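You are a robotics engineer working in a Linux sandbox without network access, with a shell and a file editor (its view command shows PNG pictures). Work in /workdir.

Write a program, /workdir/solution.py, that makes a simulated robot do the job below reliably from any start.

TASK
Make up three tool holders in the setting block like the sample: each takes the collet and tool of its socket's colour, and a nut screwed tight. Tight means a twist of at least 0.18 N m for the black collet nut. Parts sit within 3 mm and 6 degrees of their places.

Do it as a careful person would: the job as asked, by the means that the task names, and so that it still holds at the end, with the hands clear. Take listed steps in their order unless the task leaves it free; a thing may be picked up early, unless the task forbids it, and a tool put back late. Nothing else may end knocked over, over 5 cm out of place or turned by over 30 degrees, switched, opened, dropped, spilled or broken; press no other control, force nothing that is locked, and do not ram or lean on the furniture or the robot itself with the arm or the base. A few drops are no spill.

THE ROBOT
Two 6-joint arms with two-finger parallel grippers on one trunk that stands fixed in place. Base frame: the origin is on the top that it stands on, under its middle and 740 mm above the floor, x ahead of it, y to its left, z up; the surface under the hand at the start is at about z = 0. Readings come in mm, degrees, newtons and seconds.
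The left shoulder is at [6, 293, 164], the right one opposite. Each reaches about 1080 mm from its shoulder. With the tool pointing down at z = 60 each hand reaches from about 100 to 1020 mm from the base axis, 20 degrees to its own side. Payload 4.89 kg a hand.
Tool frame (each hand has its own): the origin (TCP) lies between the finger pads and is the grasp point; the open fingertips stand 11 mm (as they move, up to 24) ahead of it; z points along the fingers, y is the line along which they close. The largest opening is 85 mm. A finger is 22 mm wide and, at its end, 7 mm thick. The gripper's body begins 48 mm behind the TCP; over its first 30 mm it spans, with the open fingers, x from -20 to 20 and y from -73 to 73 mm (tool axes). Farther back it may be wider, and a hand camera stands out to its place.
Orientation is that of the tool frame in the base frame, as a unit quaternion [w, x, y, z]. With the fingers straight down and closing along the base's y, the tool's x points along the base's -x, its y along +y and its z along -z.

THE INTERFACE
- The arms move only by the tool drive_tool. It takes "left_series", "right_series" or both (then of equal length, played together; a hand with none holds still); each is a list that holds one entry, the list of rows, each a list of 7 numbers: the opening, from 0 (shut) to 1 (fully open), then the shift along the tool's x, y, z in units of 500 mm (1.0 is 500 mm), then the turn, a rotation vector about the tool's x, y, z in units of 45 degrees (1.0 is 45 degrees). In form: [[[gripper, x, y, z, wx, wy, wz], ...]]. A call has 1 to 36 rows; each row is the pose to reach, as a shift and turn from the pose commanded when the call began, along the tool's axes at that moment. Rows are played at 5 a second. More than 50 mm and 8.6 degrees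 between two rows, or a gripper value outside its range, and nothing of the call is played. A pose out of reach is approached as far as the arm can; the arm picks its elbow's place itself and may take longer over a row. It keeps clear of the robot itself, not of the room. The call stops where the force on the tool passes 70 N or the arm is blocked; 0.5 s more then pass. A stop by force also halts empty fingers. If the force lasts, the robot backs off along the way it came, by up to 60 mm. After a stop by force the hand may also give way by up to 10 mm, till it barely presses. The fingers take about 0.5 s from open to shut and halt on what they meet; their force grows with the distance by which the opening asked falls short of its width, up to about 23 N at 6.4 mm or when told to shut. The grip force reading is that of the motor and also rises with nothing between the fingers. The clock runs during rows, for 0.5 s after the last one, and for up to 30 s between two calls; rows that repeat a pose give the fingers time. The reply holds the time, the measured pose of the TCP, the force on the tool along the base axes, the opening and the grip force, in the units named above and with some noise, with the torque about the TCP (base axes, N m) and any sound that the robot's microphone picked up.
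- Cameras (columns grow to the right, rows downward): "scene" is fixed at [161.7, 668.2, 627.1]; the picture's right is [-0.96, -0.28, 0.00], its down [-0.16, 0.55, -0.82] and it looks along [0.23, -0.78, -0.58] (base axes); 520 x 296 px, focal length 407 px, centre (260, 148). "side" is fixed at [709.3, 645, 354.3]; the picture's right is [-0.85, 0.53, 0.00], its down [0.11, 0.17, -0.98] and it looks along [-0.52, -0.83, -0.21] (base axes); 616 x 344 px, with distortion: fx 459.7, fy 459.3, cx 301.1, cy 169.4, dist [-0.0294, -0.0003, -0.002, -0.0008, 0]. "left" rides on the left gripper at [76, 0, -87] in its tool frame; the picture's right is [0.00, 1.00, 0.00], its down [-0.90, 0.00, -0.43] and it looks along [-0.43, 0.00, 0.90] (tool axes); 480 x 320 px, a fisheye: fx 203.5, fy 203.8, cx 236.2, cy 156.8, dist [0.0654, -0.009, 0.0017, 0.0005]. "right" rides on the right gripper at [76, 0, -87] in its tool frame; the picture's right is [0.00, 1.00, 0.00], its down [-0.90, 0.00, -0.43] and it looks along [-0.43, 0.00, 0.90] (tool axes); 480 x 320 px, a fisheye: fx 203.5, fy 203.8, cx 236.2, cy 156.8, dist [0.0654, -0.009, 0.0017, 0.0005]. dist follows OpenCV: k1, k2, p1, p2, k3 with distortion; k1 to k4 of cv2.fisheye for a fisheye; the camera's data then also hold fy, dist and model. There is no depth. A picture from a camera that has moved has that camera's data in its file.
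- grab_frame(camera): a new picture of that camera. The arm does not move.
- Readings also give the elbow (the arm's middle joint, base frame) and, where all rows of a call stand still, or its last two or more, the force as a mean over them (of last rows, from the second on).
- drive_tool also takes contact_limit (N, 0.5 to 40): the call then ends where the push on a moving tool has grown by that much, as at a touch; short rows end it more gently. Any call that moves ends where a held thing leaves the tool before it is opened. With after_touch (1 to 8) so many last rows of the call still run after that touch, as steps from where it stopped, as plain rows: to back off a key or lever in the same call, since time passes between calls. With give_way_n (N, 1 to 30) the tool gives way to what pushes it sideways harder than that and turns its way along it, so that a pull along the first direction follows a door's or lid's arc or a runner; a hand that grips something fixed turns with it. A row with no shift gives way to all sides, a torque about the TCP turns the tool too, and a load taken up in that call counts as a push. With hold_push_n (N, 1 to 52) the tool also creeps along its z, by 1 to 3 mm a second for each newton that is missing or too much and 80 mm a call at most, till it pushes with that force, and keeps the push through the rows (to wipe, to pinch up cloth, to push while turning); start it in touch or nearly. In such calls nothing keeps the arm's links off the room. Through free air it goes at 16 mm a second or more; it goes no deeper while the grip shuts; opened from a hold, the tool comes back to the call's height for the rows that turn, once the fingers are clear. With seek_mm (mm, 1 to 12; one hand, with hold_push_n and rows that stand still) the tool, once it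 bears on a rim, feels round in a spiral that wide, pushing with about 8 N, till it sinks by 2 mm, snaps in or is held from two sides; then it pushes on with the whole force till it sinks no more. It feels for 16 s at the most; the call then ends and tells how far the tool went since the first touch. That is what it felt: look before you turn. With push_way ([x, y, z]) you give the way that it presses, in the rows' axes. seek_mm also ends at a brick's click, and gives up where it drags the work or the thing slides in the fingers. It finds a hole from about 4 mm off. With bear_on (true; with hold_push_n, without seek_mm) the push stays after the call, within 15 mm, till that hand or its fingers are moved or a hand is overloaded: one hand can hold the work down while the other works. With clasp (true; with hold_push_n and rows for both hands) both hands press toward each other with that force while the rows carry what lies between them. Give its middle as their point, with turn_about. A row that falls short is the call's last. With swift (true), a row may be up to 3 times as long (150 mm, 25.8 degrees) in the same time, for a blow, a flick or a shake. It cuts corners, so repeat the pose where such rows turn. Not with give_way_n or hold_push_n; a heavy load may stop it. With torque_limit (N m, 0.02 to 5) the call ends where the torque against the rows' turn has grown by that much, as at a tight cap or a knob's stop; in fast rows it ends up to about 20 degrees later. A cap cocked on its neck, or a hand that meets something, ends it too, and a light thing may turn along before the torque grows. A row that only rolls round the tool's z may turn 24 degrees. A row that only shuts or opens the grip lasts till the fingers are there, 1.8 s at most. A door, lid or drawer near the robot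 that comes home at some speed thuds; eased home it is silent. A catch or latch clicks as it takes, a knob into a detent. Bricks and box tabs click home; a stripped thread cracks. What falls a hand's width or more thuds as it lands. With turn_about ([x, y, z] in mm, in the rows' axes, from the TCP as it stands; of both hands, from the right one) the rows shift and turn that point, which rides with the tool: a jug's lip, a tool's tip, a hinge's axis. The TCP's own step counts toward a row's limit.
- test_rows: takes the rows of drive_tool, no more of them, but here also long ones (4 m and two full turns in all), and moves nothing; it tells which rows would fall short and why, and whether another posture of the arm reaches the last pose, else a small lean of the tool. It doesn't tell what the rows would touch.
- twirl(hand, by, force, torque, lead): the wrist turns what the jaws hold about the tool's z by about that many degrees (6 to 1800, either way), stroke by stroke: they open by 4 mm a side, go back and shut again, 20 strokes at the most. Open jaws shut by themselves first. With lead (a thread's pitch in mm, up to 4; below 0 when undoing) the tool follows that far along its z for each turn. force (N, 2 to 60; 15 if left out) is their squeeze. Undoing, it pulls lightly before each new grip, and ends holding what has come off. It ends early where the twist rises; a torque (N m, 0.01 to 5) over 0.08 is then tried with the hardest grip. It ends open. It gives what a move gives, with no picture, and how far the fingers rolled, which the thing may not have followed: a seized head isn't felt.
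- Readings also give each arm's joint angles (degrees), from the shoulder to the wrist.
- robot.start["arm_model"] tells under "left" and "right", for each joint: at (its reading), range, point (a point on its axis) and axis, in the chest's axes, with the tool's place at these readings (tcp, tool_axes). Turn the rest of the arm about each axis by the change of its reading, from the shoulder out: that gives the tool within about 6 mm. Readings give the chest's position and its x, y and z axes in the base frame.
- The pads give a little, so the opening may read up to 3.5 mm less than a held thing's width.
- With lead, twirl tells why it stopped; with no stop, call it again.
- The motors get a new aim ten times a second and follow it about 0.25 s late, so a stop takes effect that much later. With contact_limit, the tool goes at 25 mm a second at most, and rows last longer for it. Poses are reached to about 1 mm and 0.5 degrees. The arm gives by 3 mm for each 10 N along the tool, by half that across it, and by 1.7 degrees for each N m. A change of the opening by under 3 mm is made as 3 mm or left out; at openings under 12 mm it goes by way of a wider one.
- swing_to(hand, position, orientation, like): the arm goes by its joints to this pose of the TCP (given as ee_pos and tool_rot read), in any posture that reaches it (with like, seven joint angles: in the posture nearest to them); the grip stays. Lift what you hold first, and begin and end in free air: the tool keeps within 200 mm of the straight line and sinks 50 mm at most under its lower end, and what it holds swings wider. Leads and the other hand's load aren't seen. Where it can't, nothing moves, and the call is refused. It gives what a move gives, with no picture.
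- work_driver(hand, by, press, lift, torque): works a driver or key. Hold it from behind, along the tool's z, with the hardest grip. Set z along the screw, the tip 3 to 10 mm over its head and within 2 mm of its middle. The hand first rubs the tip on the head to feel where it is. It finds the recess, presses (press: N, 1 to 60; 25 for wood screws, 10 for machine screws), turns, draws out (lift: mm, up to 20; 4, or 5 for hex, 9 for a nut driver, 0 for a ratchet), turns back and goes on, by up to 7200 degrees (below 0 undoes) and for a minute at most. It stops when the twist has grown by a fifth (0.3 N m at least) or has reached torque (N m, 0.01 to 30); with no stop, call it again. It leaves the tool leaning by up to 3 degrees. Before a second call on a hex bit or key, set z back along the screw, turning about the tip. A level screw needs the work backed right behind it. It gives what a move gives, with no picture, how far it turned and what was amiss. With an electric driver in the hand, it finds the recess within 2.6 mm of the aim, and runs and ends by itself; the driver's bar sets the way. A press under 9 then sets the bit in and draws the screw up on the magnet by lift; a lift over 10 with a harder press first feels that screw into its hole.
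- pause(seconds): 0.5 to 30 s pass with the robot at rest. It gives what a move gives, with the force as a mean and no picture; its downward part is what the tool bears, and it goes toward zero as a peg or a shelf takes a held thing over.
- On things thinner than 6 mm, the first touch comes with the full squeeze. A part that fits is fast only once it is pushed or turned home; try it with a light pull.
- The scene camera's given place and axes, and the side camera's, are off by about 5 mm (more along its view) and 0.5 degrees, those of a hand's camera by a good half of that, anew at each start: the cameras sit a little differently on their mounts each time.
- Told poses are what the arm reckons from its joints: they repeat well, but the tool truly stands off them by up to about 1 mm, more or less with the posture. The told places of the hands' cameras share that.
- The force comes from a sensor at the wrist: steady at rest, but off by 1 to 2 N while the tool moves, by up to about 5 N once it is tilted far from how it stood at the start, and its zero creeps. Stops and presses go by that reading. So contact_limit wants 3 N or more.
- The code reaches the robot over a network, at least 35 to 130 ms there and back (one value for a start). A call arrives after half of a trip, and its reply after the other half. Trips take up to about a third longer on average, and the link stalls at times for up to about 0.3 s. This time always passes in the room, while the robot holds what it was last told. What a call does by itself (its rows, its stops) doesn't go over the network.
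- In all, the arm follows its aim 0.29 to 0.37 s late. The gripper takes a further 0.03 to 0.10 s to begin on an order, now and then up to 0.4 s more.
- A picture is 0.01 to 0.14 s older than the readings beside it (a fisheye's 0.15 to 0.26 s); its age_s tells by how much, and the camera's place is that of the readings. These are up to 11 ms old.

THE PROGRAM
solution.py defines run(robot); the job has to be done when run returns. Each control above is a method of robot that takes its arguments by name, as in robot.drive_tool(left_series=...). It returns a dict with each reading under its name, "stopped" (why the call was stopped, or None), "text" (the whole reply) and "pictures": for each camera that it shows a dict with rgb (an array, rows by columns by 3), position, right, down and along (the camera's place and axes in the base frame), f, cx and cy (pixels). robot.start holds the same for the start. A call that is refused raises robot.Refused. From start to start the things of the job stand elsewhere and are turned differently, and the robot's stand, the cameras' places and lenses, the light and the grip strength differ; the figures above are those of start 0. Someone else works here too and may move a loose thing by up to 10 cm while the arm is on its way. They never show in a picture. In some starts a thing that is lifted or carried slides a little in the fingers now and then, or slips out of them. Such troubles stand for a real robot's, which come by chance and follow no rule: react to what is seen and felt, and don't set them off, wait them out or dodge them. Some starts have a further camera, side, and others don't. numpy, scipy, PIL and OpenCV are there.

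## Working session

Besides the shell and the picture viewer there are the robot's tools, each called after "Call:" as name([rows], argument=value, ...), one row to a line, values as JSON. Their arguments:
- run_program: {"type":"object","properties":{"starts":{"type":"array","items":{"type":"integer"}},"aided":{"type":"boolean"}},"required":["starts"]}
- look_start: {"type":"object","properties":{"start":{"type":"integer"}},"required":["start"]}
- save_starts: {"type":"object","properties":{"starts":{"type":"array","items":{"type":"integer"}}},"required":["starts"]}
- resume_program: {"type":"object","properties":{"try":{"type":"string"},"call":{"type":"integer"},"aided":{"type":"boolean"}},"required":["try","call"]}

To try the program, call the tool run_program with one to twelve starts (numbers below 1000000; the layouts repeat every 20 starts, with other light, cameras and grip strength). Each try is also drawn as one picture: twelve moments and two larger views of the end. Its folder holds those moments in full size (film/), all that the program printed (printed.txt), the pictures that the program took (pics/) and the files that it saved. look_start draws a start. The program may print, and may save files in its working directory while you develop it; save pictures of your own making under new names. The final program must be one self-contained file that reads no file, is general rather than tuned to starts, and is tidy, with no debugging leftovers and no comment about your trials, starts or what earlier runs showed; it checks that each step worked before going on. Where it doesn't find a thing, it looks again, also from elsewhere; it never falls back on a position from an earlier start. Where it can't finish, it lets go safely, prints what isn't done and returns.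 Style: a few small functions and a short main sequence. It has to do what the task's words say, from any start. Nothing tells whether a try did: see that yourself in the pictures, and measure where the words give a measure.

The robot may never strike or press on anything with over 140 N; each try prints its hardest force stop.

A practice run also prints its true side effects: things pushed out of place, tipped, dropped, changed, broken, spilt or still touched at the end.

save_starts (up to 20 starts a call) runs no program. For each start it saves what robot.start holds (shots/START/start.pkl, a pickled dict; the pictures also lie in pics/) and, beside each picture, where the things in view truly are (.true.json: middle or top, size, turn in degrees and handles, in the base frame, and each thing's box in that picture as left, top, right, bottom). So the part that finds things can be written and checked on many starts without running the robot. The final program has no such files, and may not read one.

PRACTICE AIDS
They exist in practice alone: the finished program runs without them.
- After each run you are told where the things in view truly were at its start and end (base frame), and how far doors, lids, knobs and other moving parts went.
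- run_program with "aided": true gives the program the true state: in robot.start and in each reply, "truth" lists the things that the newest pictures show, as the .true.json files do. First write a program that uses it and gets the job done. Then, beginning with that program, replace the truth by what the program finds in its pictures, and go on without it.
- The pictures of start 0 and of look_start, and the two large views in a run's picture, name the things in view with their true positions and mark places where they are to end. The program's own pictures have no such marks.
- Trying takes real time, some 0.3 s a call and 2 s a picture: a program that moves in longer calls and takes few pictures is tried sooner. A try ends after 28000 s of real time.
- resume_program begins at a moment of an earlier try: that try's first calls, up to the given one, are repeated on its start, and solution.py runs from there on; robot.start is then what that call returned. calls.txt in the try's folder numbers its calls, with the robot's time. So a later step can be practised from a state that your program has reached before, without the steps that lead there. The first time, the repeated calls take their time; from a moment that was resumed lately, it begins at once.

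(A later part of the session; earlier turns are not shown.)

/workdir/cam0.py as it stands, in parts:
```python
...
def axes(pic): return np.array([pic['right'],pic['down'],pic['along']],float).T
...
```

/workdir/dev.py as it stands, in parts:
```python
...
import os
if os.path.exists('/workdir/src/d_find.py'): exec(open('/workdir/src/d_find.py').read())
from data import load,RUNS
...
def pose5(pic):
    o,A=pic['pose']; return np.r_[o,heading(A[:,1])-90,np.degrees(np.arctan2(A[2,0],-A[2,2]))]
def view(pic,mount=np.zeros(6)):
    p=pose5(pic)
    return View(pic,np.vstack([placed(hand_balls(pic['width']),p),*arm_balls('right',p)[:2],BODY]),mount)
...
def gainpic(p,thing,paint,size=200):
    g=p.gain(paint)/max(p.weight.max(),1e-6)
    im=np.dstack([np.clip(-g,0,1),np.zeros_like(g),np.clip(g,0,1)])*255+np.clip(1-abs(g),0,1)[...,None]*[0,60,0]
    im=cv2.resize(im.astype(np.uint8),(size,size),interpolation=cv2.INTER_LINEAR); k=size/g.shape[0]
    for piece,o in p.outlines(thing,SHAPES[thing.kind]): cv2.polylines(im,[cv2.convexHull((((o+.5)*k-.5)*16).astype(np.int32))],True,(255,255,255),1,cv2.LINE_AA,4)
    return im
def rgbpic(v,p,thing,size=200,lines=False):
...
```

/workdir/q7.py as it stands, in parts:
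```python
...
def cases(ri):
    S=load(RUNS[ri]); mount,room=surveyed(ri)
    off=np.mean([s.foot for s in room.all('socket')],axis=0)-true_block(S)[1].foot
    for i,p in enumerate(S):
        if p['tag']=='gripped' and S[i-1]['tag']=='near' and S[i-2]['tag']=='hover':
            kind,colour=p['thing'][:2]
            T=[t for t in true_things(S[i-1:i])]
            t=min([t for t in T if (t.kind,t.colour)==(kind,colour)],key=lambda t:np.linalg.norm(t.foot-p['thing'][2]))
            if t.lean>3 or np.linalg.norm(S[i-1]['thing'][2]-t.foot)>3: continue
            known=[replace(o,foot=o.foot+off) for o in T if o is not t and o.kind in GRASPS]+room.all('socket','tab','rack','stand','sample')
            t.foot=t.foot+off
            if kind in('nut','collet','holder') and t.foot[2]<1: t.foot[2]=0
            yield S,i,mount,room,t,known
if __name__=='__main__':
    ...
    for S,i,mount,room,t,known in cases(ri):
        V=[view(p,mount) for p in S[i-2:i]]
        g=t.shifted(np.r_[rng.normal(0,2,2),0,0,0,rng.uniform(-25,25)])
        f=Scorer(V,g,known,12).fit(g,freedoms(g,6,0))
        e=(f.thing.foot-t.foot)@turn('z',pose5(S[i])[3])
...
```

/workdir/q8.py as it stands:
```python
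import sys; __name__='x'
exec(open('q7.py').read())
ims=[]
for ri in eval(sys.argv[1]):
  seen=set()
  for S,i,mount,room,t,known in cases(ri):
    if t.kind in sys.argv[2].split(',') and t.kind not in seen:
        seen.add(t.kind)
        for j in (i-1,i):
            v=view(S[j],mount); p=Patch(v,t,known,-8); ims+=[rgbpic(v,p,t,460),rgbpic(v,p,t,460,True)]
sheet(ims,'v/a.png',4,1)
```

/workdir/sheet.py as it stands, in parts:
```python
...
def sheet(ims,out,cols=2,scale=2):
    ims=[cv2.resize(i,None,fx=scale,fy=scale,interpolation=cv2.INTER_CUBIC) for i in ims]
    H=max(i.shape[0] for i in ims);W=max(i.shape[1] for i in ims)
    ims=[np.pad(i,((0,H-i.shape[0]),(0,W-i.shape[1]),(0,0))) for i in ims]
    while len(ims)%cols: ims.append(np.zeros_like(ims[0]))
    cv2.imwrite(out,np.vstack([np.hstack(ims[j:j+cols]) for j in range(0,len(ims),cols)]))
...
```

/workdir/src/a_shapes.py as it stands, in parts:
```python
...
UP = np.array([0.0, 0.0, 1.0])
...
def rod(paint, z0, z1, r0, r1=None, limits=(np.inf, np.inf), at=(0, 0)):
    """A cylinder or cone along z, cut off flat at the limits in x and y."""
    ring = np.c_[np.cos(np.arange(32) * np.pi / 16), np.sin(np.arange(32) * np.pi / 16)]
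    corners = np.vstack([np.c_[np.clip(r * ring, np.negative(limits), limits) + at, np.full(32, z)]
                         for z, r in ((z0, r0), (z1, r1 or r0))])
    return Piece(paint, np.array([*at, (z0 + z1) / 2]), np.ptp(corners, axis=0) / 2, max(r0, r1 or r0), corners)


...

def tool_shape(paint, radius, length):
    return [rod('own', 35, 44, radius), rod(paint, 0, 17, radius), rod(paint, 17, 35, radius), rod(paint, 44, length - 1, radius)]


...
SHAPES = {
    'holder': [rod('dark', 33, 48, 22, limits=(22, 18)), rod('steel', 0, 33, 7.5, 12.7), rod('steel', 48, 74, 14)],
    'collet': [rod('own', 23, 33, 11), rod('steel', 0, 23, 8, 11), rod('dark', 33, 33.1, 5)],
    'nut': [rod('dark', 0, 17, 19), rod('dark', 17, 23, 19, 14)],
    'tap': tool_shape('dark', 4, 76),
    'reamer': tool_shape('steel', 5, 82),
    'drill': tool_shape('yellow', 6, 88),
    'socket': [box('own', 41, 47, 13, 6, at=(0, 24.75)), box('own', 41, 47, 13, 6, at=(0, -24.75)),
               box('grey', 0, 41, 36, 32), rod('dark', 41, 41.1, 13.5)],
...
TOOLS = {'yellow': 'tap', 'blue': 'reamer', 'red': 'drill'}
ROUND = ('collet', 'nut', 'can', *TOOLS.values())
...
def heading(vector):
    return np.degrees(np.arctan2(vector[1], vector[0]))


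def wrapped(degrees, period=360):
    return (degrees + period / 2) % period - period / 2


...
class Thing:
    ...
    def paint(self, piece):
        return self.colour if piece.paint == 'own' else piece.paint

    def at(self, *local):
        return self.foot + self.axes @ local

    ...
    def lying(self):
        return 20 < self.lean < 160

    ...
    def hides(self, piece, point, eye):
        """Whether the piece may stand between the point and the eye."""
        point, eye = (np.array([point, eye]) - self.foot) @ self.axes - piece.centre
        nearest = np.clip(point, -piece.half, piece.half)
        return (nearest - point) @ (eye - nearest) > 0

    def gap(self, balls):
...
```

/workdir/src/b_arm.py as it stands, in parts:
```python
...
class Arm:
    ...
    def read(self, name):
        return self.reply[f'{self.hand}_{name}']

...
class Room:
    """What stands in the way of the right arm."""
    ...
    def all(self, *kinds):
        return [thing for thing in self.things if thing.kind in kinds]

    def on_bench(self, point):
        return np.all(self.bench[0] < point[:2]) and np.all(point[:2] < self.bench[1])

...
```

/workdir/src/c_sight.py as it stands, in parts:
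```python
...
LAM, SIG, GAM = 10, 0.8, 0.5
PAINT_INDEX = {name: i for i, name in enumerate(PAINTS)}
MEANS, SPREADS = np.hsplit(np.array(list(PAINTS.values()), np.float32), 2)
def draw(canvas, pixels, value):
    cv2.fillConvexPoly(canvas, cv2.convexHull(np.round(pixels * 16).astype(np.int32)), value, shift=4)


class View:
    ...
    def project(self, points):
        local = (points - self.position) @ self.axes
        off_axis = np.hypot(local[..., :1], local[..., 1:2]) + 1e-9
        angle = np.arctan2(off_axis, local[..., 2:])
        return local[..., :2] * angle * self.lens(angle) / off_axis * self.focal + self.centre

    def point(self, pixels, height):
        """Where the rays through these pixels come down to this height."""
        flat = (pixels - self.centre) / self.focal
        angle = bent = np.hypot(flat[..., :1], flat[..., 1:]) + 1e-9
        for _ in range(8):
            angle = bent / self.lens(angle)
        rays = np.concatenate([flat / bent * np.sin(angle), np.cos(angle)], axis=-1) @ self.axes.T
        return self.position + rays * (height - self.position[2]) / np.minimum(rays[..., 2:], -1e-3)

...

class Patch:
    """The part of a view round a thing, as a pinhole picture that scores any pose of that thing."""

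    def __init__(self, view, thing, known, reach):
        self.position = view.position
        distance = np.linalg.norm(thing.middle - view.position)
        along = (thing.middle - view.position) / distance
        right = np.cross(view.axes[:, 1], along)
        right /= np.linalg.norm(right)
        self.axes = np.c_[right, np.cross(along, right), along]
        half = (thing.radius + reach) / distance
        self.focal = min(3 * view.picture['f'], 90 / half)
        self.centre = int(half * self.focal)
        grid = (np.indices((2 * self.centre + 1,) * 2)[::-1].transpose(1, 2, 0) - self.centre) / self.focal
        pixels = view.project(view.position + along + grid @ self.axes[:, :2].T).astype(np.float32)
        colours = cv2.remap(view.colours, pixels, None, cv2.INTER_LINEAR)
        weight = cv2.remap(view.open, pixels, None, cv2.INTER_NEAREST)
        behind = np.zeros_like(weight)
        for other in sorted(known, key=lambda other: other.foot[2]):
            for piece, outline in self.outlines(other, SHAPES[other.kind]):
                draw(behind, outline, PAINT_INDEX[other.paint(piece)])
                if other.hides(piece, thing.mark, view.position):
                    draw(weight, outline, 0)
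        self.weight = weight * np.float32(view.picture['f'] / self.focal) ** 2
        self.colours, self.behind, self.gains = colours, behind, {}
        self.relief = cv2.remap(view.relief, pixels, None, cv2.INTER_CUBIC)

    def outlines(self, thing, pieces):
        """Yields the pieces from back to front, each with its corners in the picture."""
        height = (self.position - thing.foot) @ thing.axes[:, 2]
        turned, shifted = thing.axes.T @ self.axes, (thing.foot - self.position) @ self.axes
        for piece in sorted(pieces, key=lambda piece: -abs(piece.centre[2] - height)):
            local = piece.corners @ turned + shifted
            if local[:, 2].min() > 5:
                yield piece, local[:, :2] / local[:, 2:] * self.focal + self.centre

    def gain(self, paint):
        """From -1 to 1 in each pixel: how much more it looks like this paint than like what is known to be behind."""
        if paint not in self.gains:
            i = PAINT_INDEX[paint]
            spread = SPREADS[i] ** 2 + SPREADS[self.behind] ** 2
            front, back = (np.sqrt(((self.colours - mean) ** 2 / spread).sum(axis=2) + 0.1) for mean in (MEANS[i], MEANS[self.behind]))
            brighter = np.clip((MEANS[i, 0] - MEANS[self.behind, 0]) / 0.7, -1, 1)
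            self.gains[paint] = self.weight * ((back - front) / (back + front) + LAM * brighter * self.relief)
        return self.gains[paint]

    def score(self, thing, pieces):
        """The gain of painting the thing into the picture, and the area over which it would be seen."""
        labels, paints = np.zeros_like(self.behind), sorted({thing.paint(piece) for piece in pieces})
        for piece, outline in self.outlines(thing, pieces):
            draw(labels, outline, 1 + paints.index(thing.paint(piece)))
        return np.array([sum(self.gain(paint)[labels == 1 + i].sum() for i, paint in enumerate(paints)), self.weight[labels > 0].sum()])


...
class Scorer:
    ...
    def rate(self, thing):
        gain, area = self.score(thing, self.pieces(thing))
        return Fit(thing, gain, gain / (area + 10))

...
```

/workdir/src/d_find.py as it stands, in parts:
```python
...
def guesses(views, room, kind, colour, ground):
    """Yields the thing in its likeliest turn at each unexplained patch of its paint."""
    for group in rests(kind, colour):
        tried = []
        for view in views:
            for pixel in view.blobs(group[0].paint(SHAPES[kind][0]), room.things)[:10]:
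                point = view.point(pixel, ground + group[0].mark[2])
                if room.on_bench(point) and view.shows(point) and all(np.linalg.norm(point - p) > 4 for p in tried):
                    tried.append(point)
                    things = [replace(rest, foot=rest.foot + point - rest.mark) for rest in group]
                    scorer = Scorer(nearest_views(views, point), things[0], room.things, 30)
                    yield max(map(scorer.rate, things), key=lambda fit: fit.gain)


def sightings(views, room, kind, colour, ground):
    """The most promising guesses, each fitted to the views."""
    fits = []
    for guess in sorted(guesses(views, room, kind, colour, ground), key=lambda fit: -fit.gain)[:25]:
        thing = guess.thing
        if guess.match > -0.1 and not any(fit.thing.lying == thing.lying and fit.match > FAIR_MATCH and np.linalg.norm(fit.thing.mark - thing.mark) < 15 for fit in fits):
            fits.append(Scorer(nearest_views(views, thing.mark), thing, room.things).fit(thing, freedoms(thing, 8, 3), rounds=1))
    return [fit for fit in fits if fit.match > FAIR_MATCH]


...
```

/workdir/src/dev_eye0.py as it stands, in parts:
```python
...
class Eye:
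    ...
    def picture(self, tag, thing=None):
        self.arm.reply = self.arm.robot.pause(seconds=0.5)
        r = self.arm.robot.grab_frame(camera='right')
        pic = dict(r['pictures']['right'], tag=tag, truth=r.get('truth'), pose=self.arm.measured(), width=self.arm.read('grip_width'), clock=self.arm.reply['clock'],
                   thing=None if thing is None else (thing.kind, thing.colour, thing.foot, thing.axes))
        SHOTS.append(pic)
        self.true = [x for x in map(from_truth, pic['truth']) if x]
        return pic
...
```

View /workdir/v/a.png

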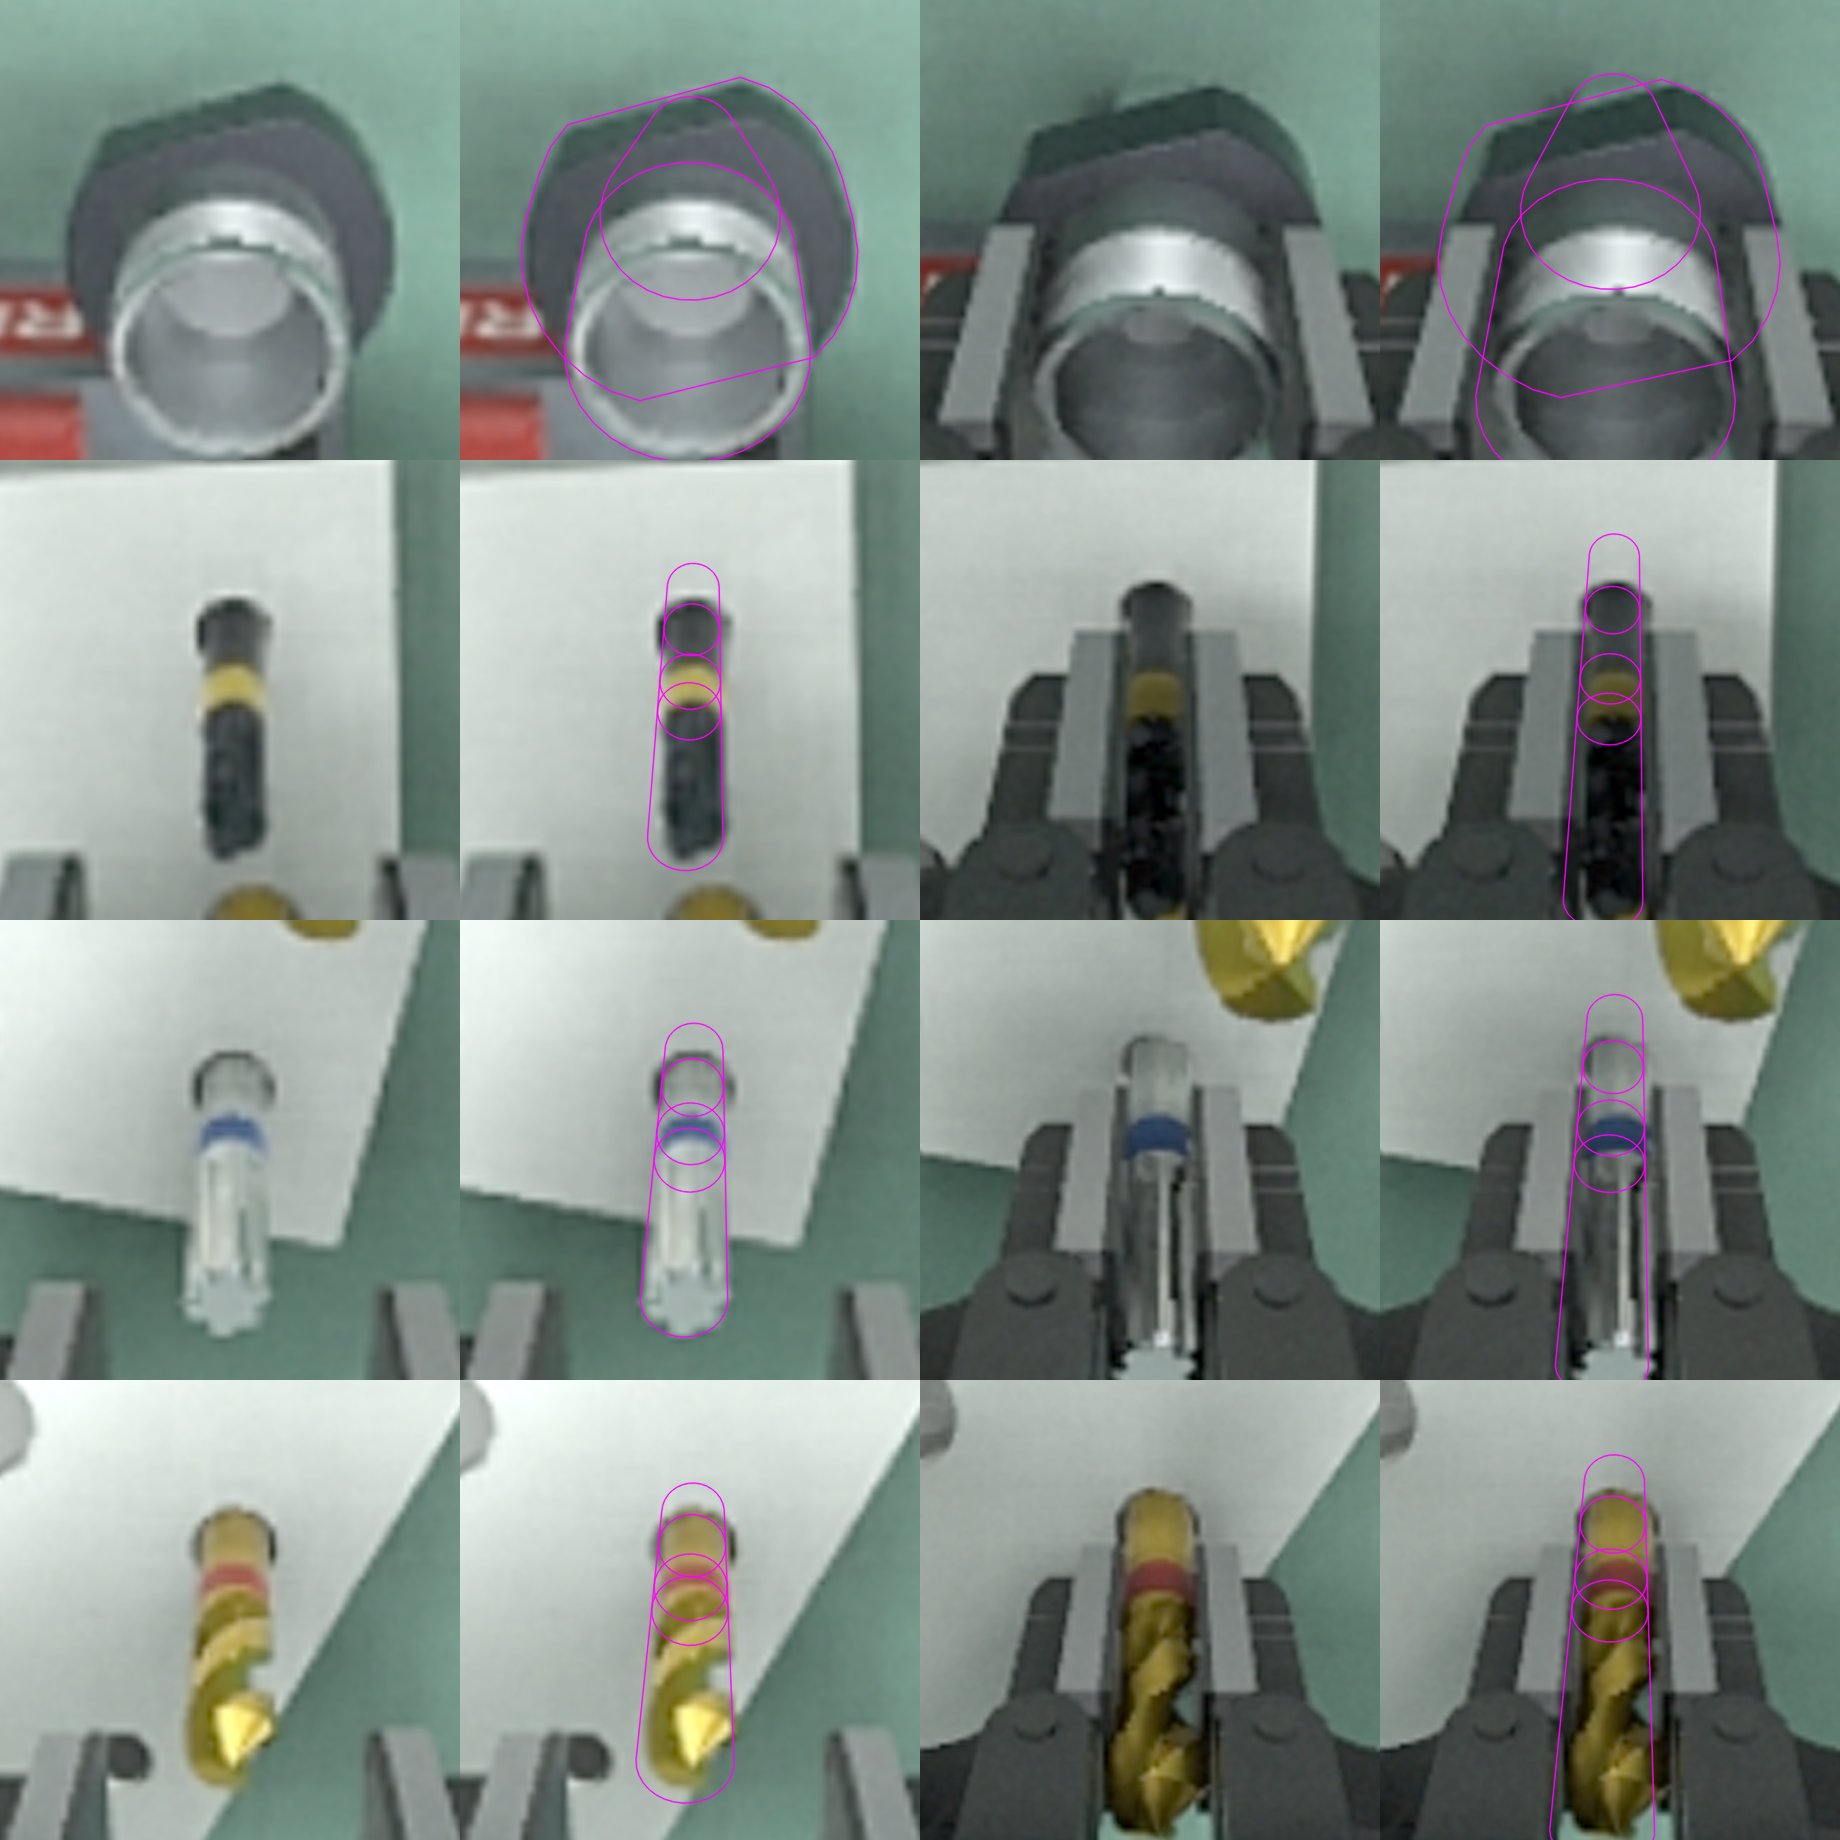

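```bash
cd /workdir; cat > q9.py <<'E'
import sys; __name__='x'
exec(open('q7.py').read())
MK={'holder':(lambda a:[rod('dark',a[0],a[1],a[2],limits=(30,a[3])),rod('steel',0,33,7.5,12.7),rod('dark',a[1],a[4],14),rod('steel',a[4],a[5],a[6])],[33,48,21.5,17.5,58,74,14]),
 'nut':(lambda a:[rod('dark',a[0],a[1],a[2]),rod('dark',a[1],23,a[2],a[3])],[0,17,19,14]),
 'collet':(lambda a:[rod('own',a[0],a[1],a[2]),rod('steel',0,23,8,11),rod('dark',33,33.1,a[3])],[23,33,11,5])}
for k,pt,r,L in (('tap','dark',4,76),('reamer','steel',5,82),('drill','yellow',6,88)):
    MK[k]=(lambda a,pt=pt:[rod('own',a[0],a[1],a[2]),rod(pt,0,17,a[2]),rod(pt,17,a[0],a[2]),rod(pt,a[1],a[3],a[2],a[4])],[38,47,r,L-3,r])
for kind in sys.argv[1].split(','):
    C=[]
    for ri in range(0,17,1 if kind in TOOLS.values() else 2):
        for S,i,mount,room,t,known in cases(ri):
            if t.kind==kind: C.append((t,Scorer([view(p,mount) for p in S[i-2:i+1]],t,known,4)))
    mk,a0=MK[kind]
    def loss(a):
        SHAPES[kind]=mk(a)
        return -np.mean([sc.rate(t).gain for t,sc in C])
    r=minimize(loss,a0,method='Nelder-Mead',options=dict(initial_simplex=a0+np.vstack([np.zeros(len(a0)),np.eye(len(a0))]),xatol=.1,fatol=np.inf))
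    print(kind,len(C),a0,r.x.round(1),round(loss(a0)),round(r.fun))
E
(python q9.py holder,nut > /tmp/o1 &  python q9.py collet,tap,reamer,drill > /tmp/o2; wait); cat /tmp/o1 /tmp/o2
```

```text
holder 27 [33, 48, 21.5, 17.5, 58, 74, 14] [34.3 48.9 21.1 17.1 59.6 73.2 13.8] -3489 -3644
nut 26 [0, 17, 19, 14] [ 1.7 18.  17.9 13.4] -2256 -2515
collet 27 [23, 33, 11, 5] [23.6 31.1 11.2  5. ] -854 -873
tap 15 [38, 47, 4, 73, 4] [38.6 48.1  4.1 73.3  3. ] -641 -687
reamer 15 [38, 47, 5, 79, 5] [42.5 39.8  6.4 81.2  3.8] -254 -330
drill 14 [38, 47, 6, 85, 6] [39.4 47.6  6.  84.5  4.1] -682 -821
```

```bash
cd /workdir; python - <<'E'
s=open('/workdir/src/a_shapes.py').read()
a=s.index('def tool_shape'); b=s.index("    'socket': [")
s=s[:a]+'''def tool_shape(paint, tip, radius, length):
    return [rod('own', 39, 47.5, radius), rod(paint, 0, 17, radius), rod(paint, 17, 39, radius),
            rod(paint, 47.5, length - 5, radius, 0.8 * radius), rod(tip, length - 5, length - 1, 0.8 * radius, 0.6 * radius)]


# The first piece of each shape is the one by which it is spotted.
SOCKET_PITCH = 72
SHAPES = {
    'holder': [rod('dark', 34, 49, 21.3, limits=(22, 17.3)), rod('chrome', 0, 34, 7.5, 12.7), rod('dark', 49, 59.5, 14),
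               rod('steel', 59.5, 73.5, 13.8)],
    'collet': [rod('own', 23.5, 32, 11), rod('chrome', 0, 23.5, 8, 11), rod('dark', 32, 33, 5)],
    'nut': [rod('dark', 1, 18, 18.2), rod('dark', 18, 23, 18.2, 13.5)],
    'tap': tool_shape('dark', 'dark', 4, 76),
    'reamer': tool_shape('chrome', 'steel', 5, 82),
    'drill': tool_shape('yellow', 'yellow', 6, 88),
'''+s[b:]
s=s.replace('''        return self.colour if piece.paint == 'own' else piece.paint
''','''        """Upright chrome only mirrors what lies round it, so it has no paint."""
        return {'own': self.colour, 'chrome': 'steel' if self.lying else None}.get(piece.paint, piece.paint)
''')
s=s.replace("return 20 < self.lean < 160","return abs(self.axes[2, 2]) < 0.9")
open('/workdir/src/a_shapes.py','w').write(s)
s=open('/workdir/src/c_sight.py').read()
a=s.index('class Patch:')
s=s[:a]+'''class Patch:
    """The part of a view round a thing, as a pinhole picture that scores any pose of that thing."""

    def __init__(self, view, room, thing, reach):
        self.position = view.position
        distance = np.linalg.norm(thing.middle - view.position)
        along = (thing.middle - view.position) / distance
        right = np.cross(view.axes[:, 1], along)
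        right /= np.linalg.norm(right)
        self.axes = np.c_[right, np.cross(along, right), along]
        half = (thing.radius + reach) / distance
        self.focal = min(3 * view.focal[0], 100 / half)
        self.centre = int(half * self.focal)
        grid = (np.indices((2 * self.centre + 1,) * 2)[::-1].transpose(1, 2, 0) - self.centre) / self.focal
        rays = along + grid @ self.axes[:, :2].T
        pixels = view.project(view.position + rays).astype(np.float32)
        self.colours, self.relief = (cv2.remap(image, pixels, None, cv2.INTER_CUBIC) for image in (view.colours, view.relief))
        self.weight = cv2.remap(view.open, pixels, None, cv2.INTER_NEAREST) * np.float32(view.focal[0] / self.focal) ** 2
        self.behind = np.where(room.on_bench(view.hit(rays, 0)), PAINT_INDEX['bench'], PAINT_INDEX['grey']).astype(np.uint8)
        for other in sorted((other for other in room.things if other is not thing), key=lambda other: other.foot[2]):
            for piece, outline in self.outlines(other, SHAPES[other.kind]):
                if other.paint(piece):
                    draw(self.behind, outline, PAINT_INDEX[other.paint(piece)])
                if other.hides(piece, thing.mark, view.position):
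                    draw(self.weight, outline, 0)
        self.gains = {}

    def outlines(self, thing, pieces):
        """Yields the pieces from back to front, each with its corners in the picture."""
        height = (self.position - thing.foot) @ thing.axes[:, 2]
        turned, shifted = thing.axes.T @ self.axes, (thing.foot - self.position) @ self.axes
        for piece in sorted(pieces, key=lambda piece: -abs(piece.centre[2] - height)):
            local = piece.corners @ turned + shifted
            if local[:, 2].min() > 5:
                yield piece, local[:, :2] / local[:, 2:] * self.focal + self.centre

    def gain(self, paint):
        """For each pixel, how much more it looks like this paint than like what is known to be behind."""
        if paint not in self.gains:
            mean, behind = MEANS[PAINT_INDEX[paint]], MEANS[self.behind]
            spread = SPREADS[PAINT_INDEX[paint]] ** 2 + SPREADS[self.behind] ** 2
            front, back = (np.sqrt(((self.colours - m) ** 2 / spread).sum(axis=2) + 0.1) for m in (mean, behind))
            brighter = np.clip((mean[0] - behind[..., 0]) / 0.7, -1, 1)
            self.gains[paint] = self.weight * ((back - front) / (back + front) + LAM * brighter * self.relief)
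        return self.gains[paint]

    def score(self, thing, pieces):
        """The gain of painting the thing into the picture, and the area over which it would be seen."""
        labels = np.zeros_like(self.behind)
        for piece, outline in self.outlines(thing, pieces):
            draw(labels, outline, PAINT_INDEX.get(thing.paint(piece), 0))
        gain = sum(self.gain(paint)[labels == PAINT_INDEX[paint]].sum() for paint in set(map(thing.paint, pieces)) if paint)
        return np.array([gain, self.weight[labels > 0].sum()])


# ---------------------------------------------------------------- fitting shapes to pictures

Fit = namedtuple('Fit', 'thing gain match')


def freedoms(thing, across, height, lean=0):
    """Rows of (shift, turn) by which a thing at rest may differ from a guess."""
    rows = [[across, 0, 0, 0, 0, 0], [0, across, 0, 0, 0, 0], [0, 0, height, 0, 0, 0]]
    if thing.lying:
        rows += [[0, 0, 0, 0, 0, 25], [0, 0, 0, *np.cross(UP, thing.axes[:, 2]) * lean]]
    else:
        rows += [[0, 0, 0, lean, 0, 0], [0, 0, 0, 0, lean, 0]]
    if thing.kind not in ROUND:
        rows.append([0, 0, 0, *40 * thing.axes[:, 2]])
    return np.array([row for row in rows if np.any(row)])


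class Scorer:
    """Rates poses of a thing, near the one given, by how well they explain the views."""

    def __init__(self, views, room, thing, reach=20):
        self.patches = [Patch(view, room, thing, reach) for view in views]
        self.pieces = [piece for piece in SHAPES[thing.kind] if thing.kind not in TOOLS.values()
                       or all(other.gap(np.array([[*thing.at(*piece.centre), 0]])) > 0 for other in room.things if other is not thing)]

    def rate(self, thing):
        gain, area = sum((patch.score(thing, self.pieces) for patch in self.patches), np.zeros(2))
        return Fit(thing, gain, gain / (area + 10))

    def fit(self, thing, rows, rounds=2):
        def loss(amounts):
            return amounts @ amounts - self.rate(thing.shifted(amounts @ rows)).gain

        amounts = np.zeros(len(rows))
        for size in (0.5, 0.12)[:rounds]:
            simplex = amounts + np.vstack([np.zeros(len(rows)), size * np.eye(len(rows))])
            amounts = minimize(loss, amounts, method='Nelder-Mead', options=dict(initial_simplex=simplex, xatol=size / 12, fatol=np.inf)).x
        return self.rate(thing.shifted(amounts @ rows))
'''
s=s.replace('''        rays = np.concatenate([flat / bent * np.sin(angle), np.cos(angle)], axis=-1) @ self.axes.T
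        return''','''        return self.hit(np.concatenate([flat / bent * np.sin(angle), np.cos(angle)], axis=-1) @ self.axes.T, height)

    def hit(self, rays, height):
        return''')
open('/workdir/src/c_sight.py','w').write(s)
s=open('/workdir/src/b_arm.py').read()
s=s.replace('''    def on_bench(self, point):
        return np.all(self.bench[0] < point[:2]) and np.all(point[:2] < self.bench[1])''','''    def on_bench(self, points):
        return np.all((self.bench[0] < points[..., :2]) & (points[..., :2] < self.bench[1]), axis=-1)''')
open('/workdir/src/b_arm.py','w').write(s)
s=open('/workdir/src/d_find.py').read()
s=s.replace("things[0], room.things, 30)","room, things[0], 30)").replace("thing.mark), thing, room.things)","thing.mark), room, thing)")
open('/workdir/src/d_find.py','w').write(s)
s=open('/workdir/q7.py').read()
s=s.replace("Scorer(V,g,known,12)","Scorer(V,known,g,12)").replace("yield S,i,mount,room,t,known","r2=Room(); r2.bench=room.bench; r2.things=known\n            yield S,i,mount,room,t,r2").replace("S[i-2:i]]","S[i-2:i+G]]").replace("rng=np","G=0\nrng=np")
open('/workdir/q7.py','w').write(s)
E
sed -i 's/Patch(v,t,known,/Patch(v,known,t,/' q8.py;  sed -i 's/,t,known,4)/,known,t,4)/' q9.py
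(python q7.py 'range(0,17,1)' 'LAM=10' > /tmp/o1 &  python q7.py 'range(0,17,1)' 'LAM=10;G=1' > /tmp/o2; wait); cat /tmp/o1; echo; cat /tmp/o2
```

```text
holder  52 mean [0.06 0.06 0.02 0.73] sd [0.31 0.42 2.41 0.05] max [ 0.8  1.3 14.8] minmatch 0.55
collet  48 mean [-0.08  0.15  0.    0.63] sd [0.37 0.33 0.   0.07] max [1.  0.9 0. ] minmatch 0.46
tap     15 mean [-0.48  0.08  0.    1.04] sd [0.45 0.58 0.   0.1 ] max [1.2 0.9 0. ] minmatch 0.88
nut     45 mean [0.04 0.05 0.   0.55] sd [0.42 0.37 0.   0.04] max [1.  0.9 0. ] minmatch 0.46
reamer  15 mean [0.47 0.14 0.   0.4 ] sd [2.16 0.48 0.   0.29] max [6.8 1.3 0. ] minmatch -0.16
drill   14 mean [-0.48  0.01  0.    0.49] sd [0.36 0.45 0.   0.05] max [1.1 0.9 0. ] minmatch 0.37

holder  52 mean [ 0.14  0.18 -0.21  0.61] sd [0.34 0.37 3.04 0.07] max [ 0.9  1.3 20.1] minmatch 0.38
collet  48 mean [-0.12  0.18  0.    0.51] sd [0.41 0.32 0.   0.08] max [0.9 0.8 0. ] minmatch 0.33
tap     15 mean [-0.48  0.    0.    0.79] sd [0.52 0.6  0.   0.08] max [1.1 1.  0. ] minmatch 0.60
nut     45 mean [0.11 0.09 0.   0.49] sd [0.43 0.42 0.   0.07] max [1.2 0.9 0. ] minmatch 0.12
reamer  15 mean [0.31 0.1  0.   0.47] sd [0.7  0.58 0.   0.17] max [2.3 1.  0. ] minmatch 0.13
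drill   14 mean [-0.73 -0.06  0.    0.39] sd [0.35 0.4  0.   0.03] max [1.3 0.9 0. ] minmatch 0.32
```

```bash
cd /workdir; cat > q10.py <<'E'
import sys; __name__='x'
exec(open('q7.py').read())
ims=[];Y=[]
for ri in range(17):
    for S,i,mount,room,t,known in cases(ri):
        if t.kind!=sys.argv[1]: continue
        V=[view(p,mount) for p in S[i-2:i]]
        sc=Scorer(V,known,t,12); f=sc.fit(t,freedoms(t,6,0))
        e=wrapped(heading(f.thing.axes[:,0])-heading(t.axes[:,0]),180); Y.append(round(e,1)); d=np.linalg.norm(f.thing.foot-t.foot)
        if (abs(e)>2.5 if t.kind=='holder' else d>1.3 or f.match<0.2) and len(ims)<32:
            print(ri,i,round(e,1),round(d,1),round(f.match,2),pose5(S[i]).round())
            for v in V: p=Patch(v,known,t,-5); ims+=[rgbpic(v,p,f.thing,230),gainpic(p,f.thing,'dark' if t.kind=='holder' else 'blue',230)]
print(Y)
sheet(ims,'v/%s.png'%sys.argv[1],8,1)
E
(python q10.py holder > /tmp/o1 &  python q10.py reamer > /tmp/o2; wait); cat /tmp/o1; echo; cat /tmp/o2; python -c "
import cv2,numpy as np
cv2.imwrite('v/a.png',np.vstack([cv2.imread('v/holder.png'),cv2.imread('v/reamer.png')]))"
```

```text
3 23 3.5 0.1 0.74 [442. 191.  74.  -0.   0.]
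4 23 -15.2 0.5 0.74 [326. 208.  75. -45.   0.]
7 23 2.7 0.2 0.76 [236. 243.  75.  15.  -0.]
8 22 3.3 0.0 0.73 [448. -23.  74. -15.  -0.]
10 11 2.9 0.5 0.61 [ 238. -169.   75.   15.    0.]
10 17 2.7 0.6 0.71 [441.  -8.  75.  60.   0.]
11 17 2.6 0.3 0.67 [ 434.   21.   74. -255.    0.]
12 11 2.8 0.4 0.75 [ 188. -130.   75.   30.    0.]
[np.float64(-0.5), np.float64(0.1), np.float64(-0.3), np.float64(-1.0), np.float64(-0.6), np.float64(0.2), np.float64(2.1), np.float64(-0.4), np.float64(0.5), np.float64(-2.4), np.float64(-0.9), np.float64(3.5), np.float64(-1.6), np.float64(1.1), np.float64(-15.2), np.float64(-0.9), np.float64(-0.4), np.float64(-0.7), np.float64(-0.2), np.float64(0.4), np.float64(-0.6), np.float64(0.6), np.float64(-0.9), np.float64(2.7), np.float64(0.3), np.float64(1.8), np.float64(3.3), np.float64(1.6), np.float64(2.0), np.float64(-0.1), np.float64(0.9), np.float64(2.9), np.float64(2.7), np.float64(0.6), np.float64(-0.2), np.float64(2.6), np.float64(-1.0), np.float64(2.8), np.float64(1.3), np.float64(2.9), np.float64(1.1), np.float64(-1.4), np.float64(-0.8), np.float64(0.2), np.float64(1.5), np.float64(0.0), np.float64(-0.4), np.float64(-0.4), np.float64(1.3), np.float64(0.2), np.float64(0.2), np.float64(-0.4)]

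0 60 0.0 1.7 0.63 [ 391. -472.   67. -150.   -0.]
9 64 0.0 3.3 -0.03 [ 284. -482.   69.  -90.   15.]
11 59 0.0 0.8 0.12 [ 284. -430.   68.   15.   15.]
14 59 0.0 1.2 -0.03 [ 239. -340.   70.   30.   15.]
[np.float64(0.0), np.float64(0.0), np.float64(0.0), np.float64(0.0), np.float64(0.0), np.float64(0.0), np.float64(0.0), np.float64(0.0), np.float64(0.0), np.float64(0.0), np.float64(0.0), np.float64(0.0), np.float64(0.0), np.float64(0.0), np.float64(0.0)]
```

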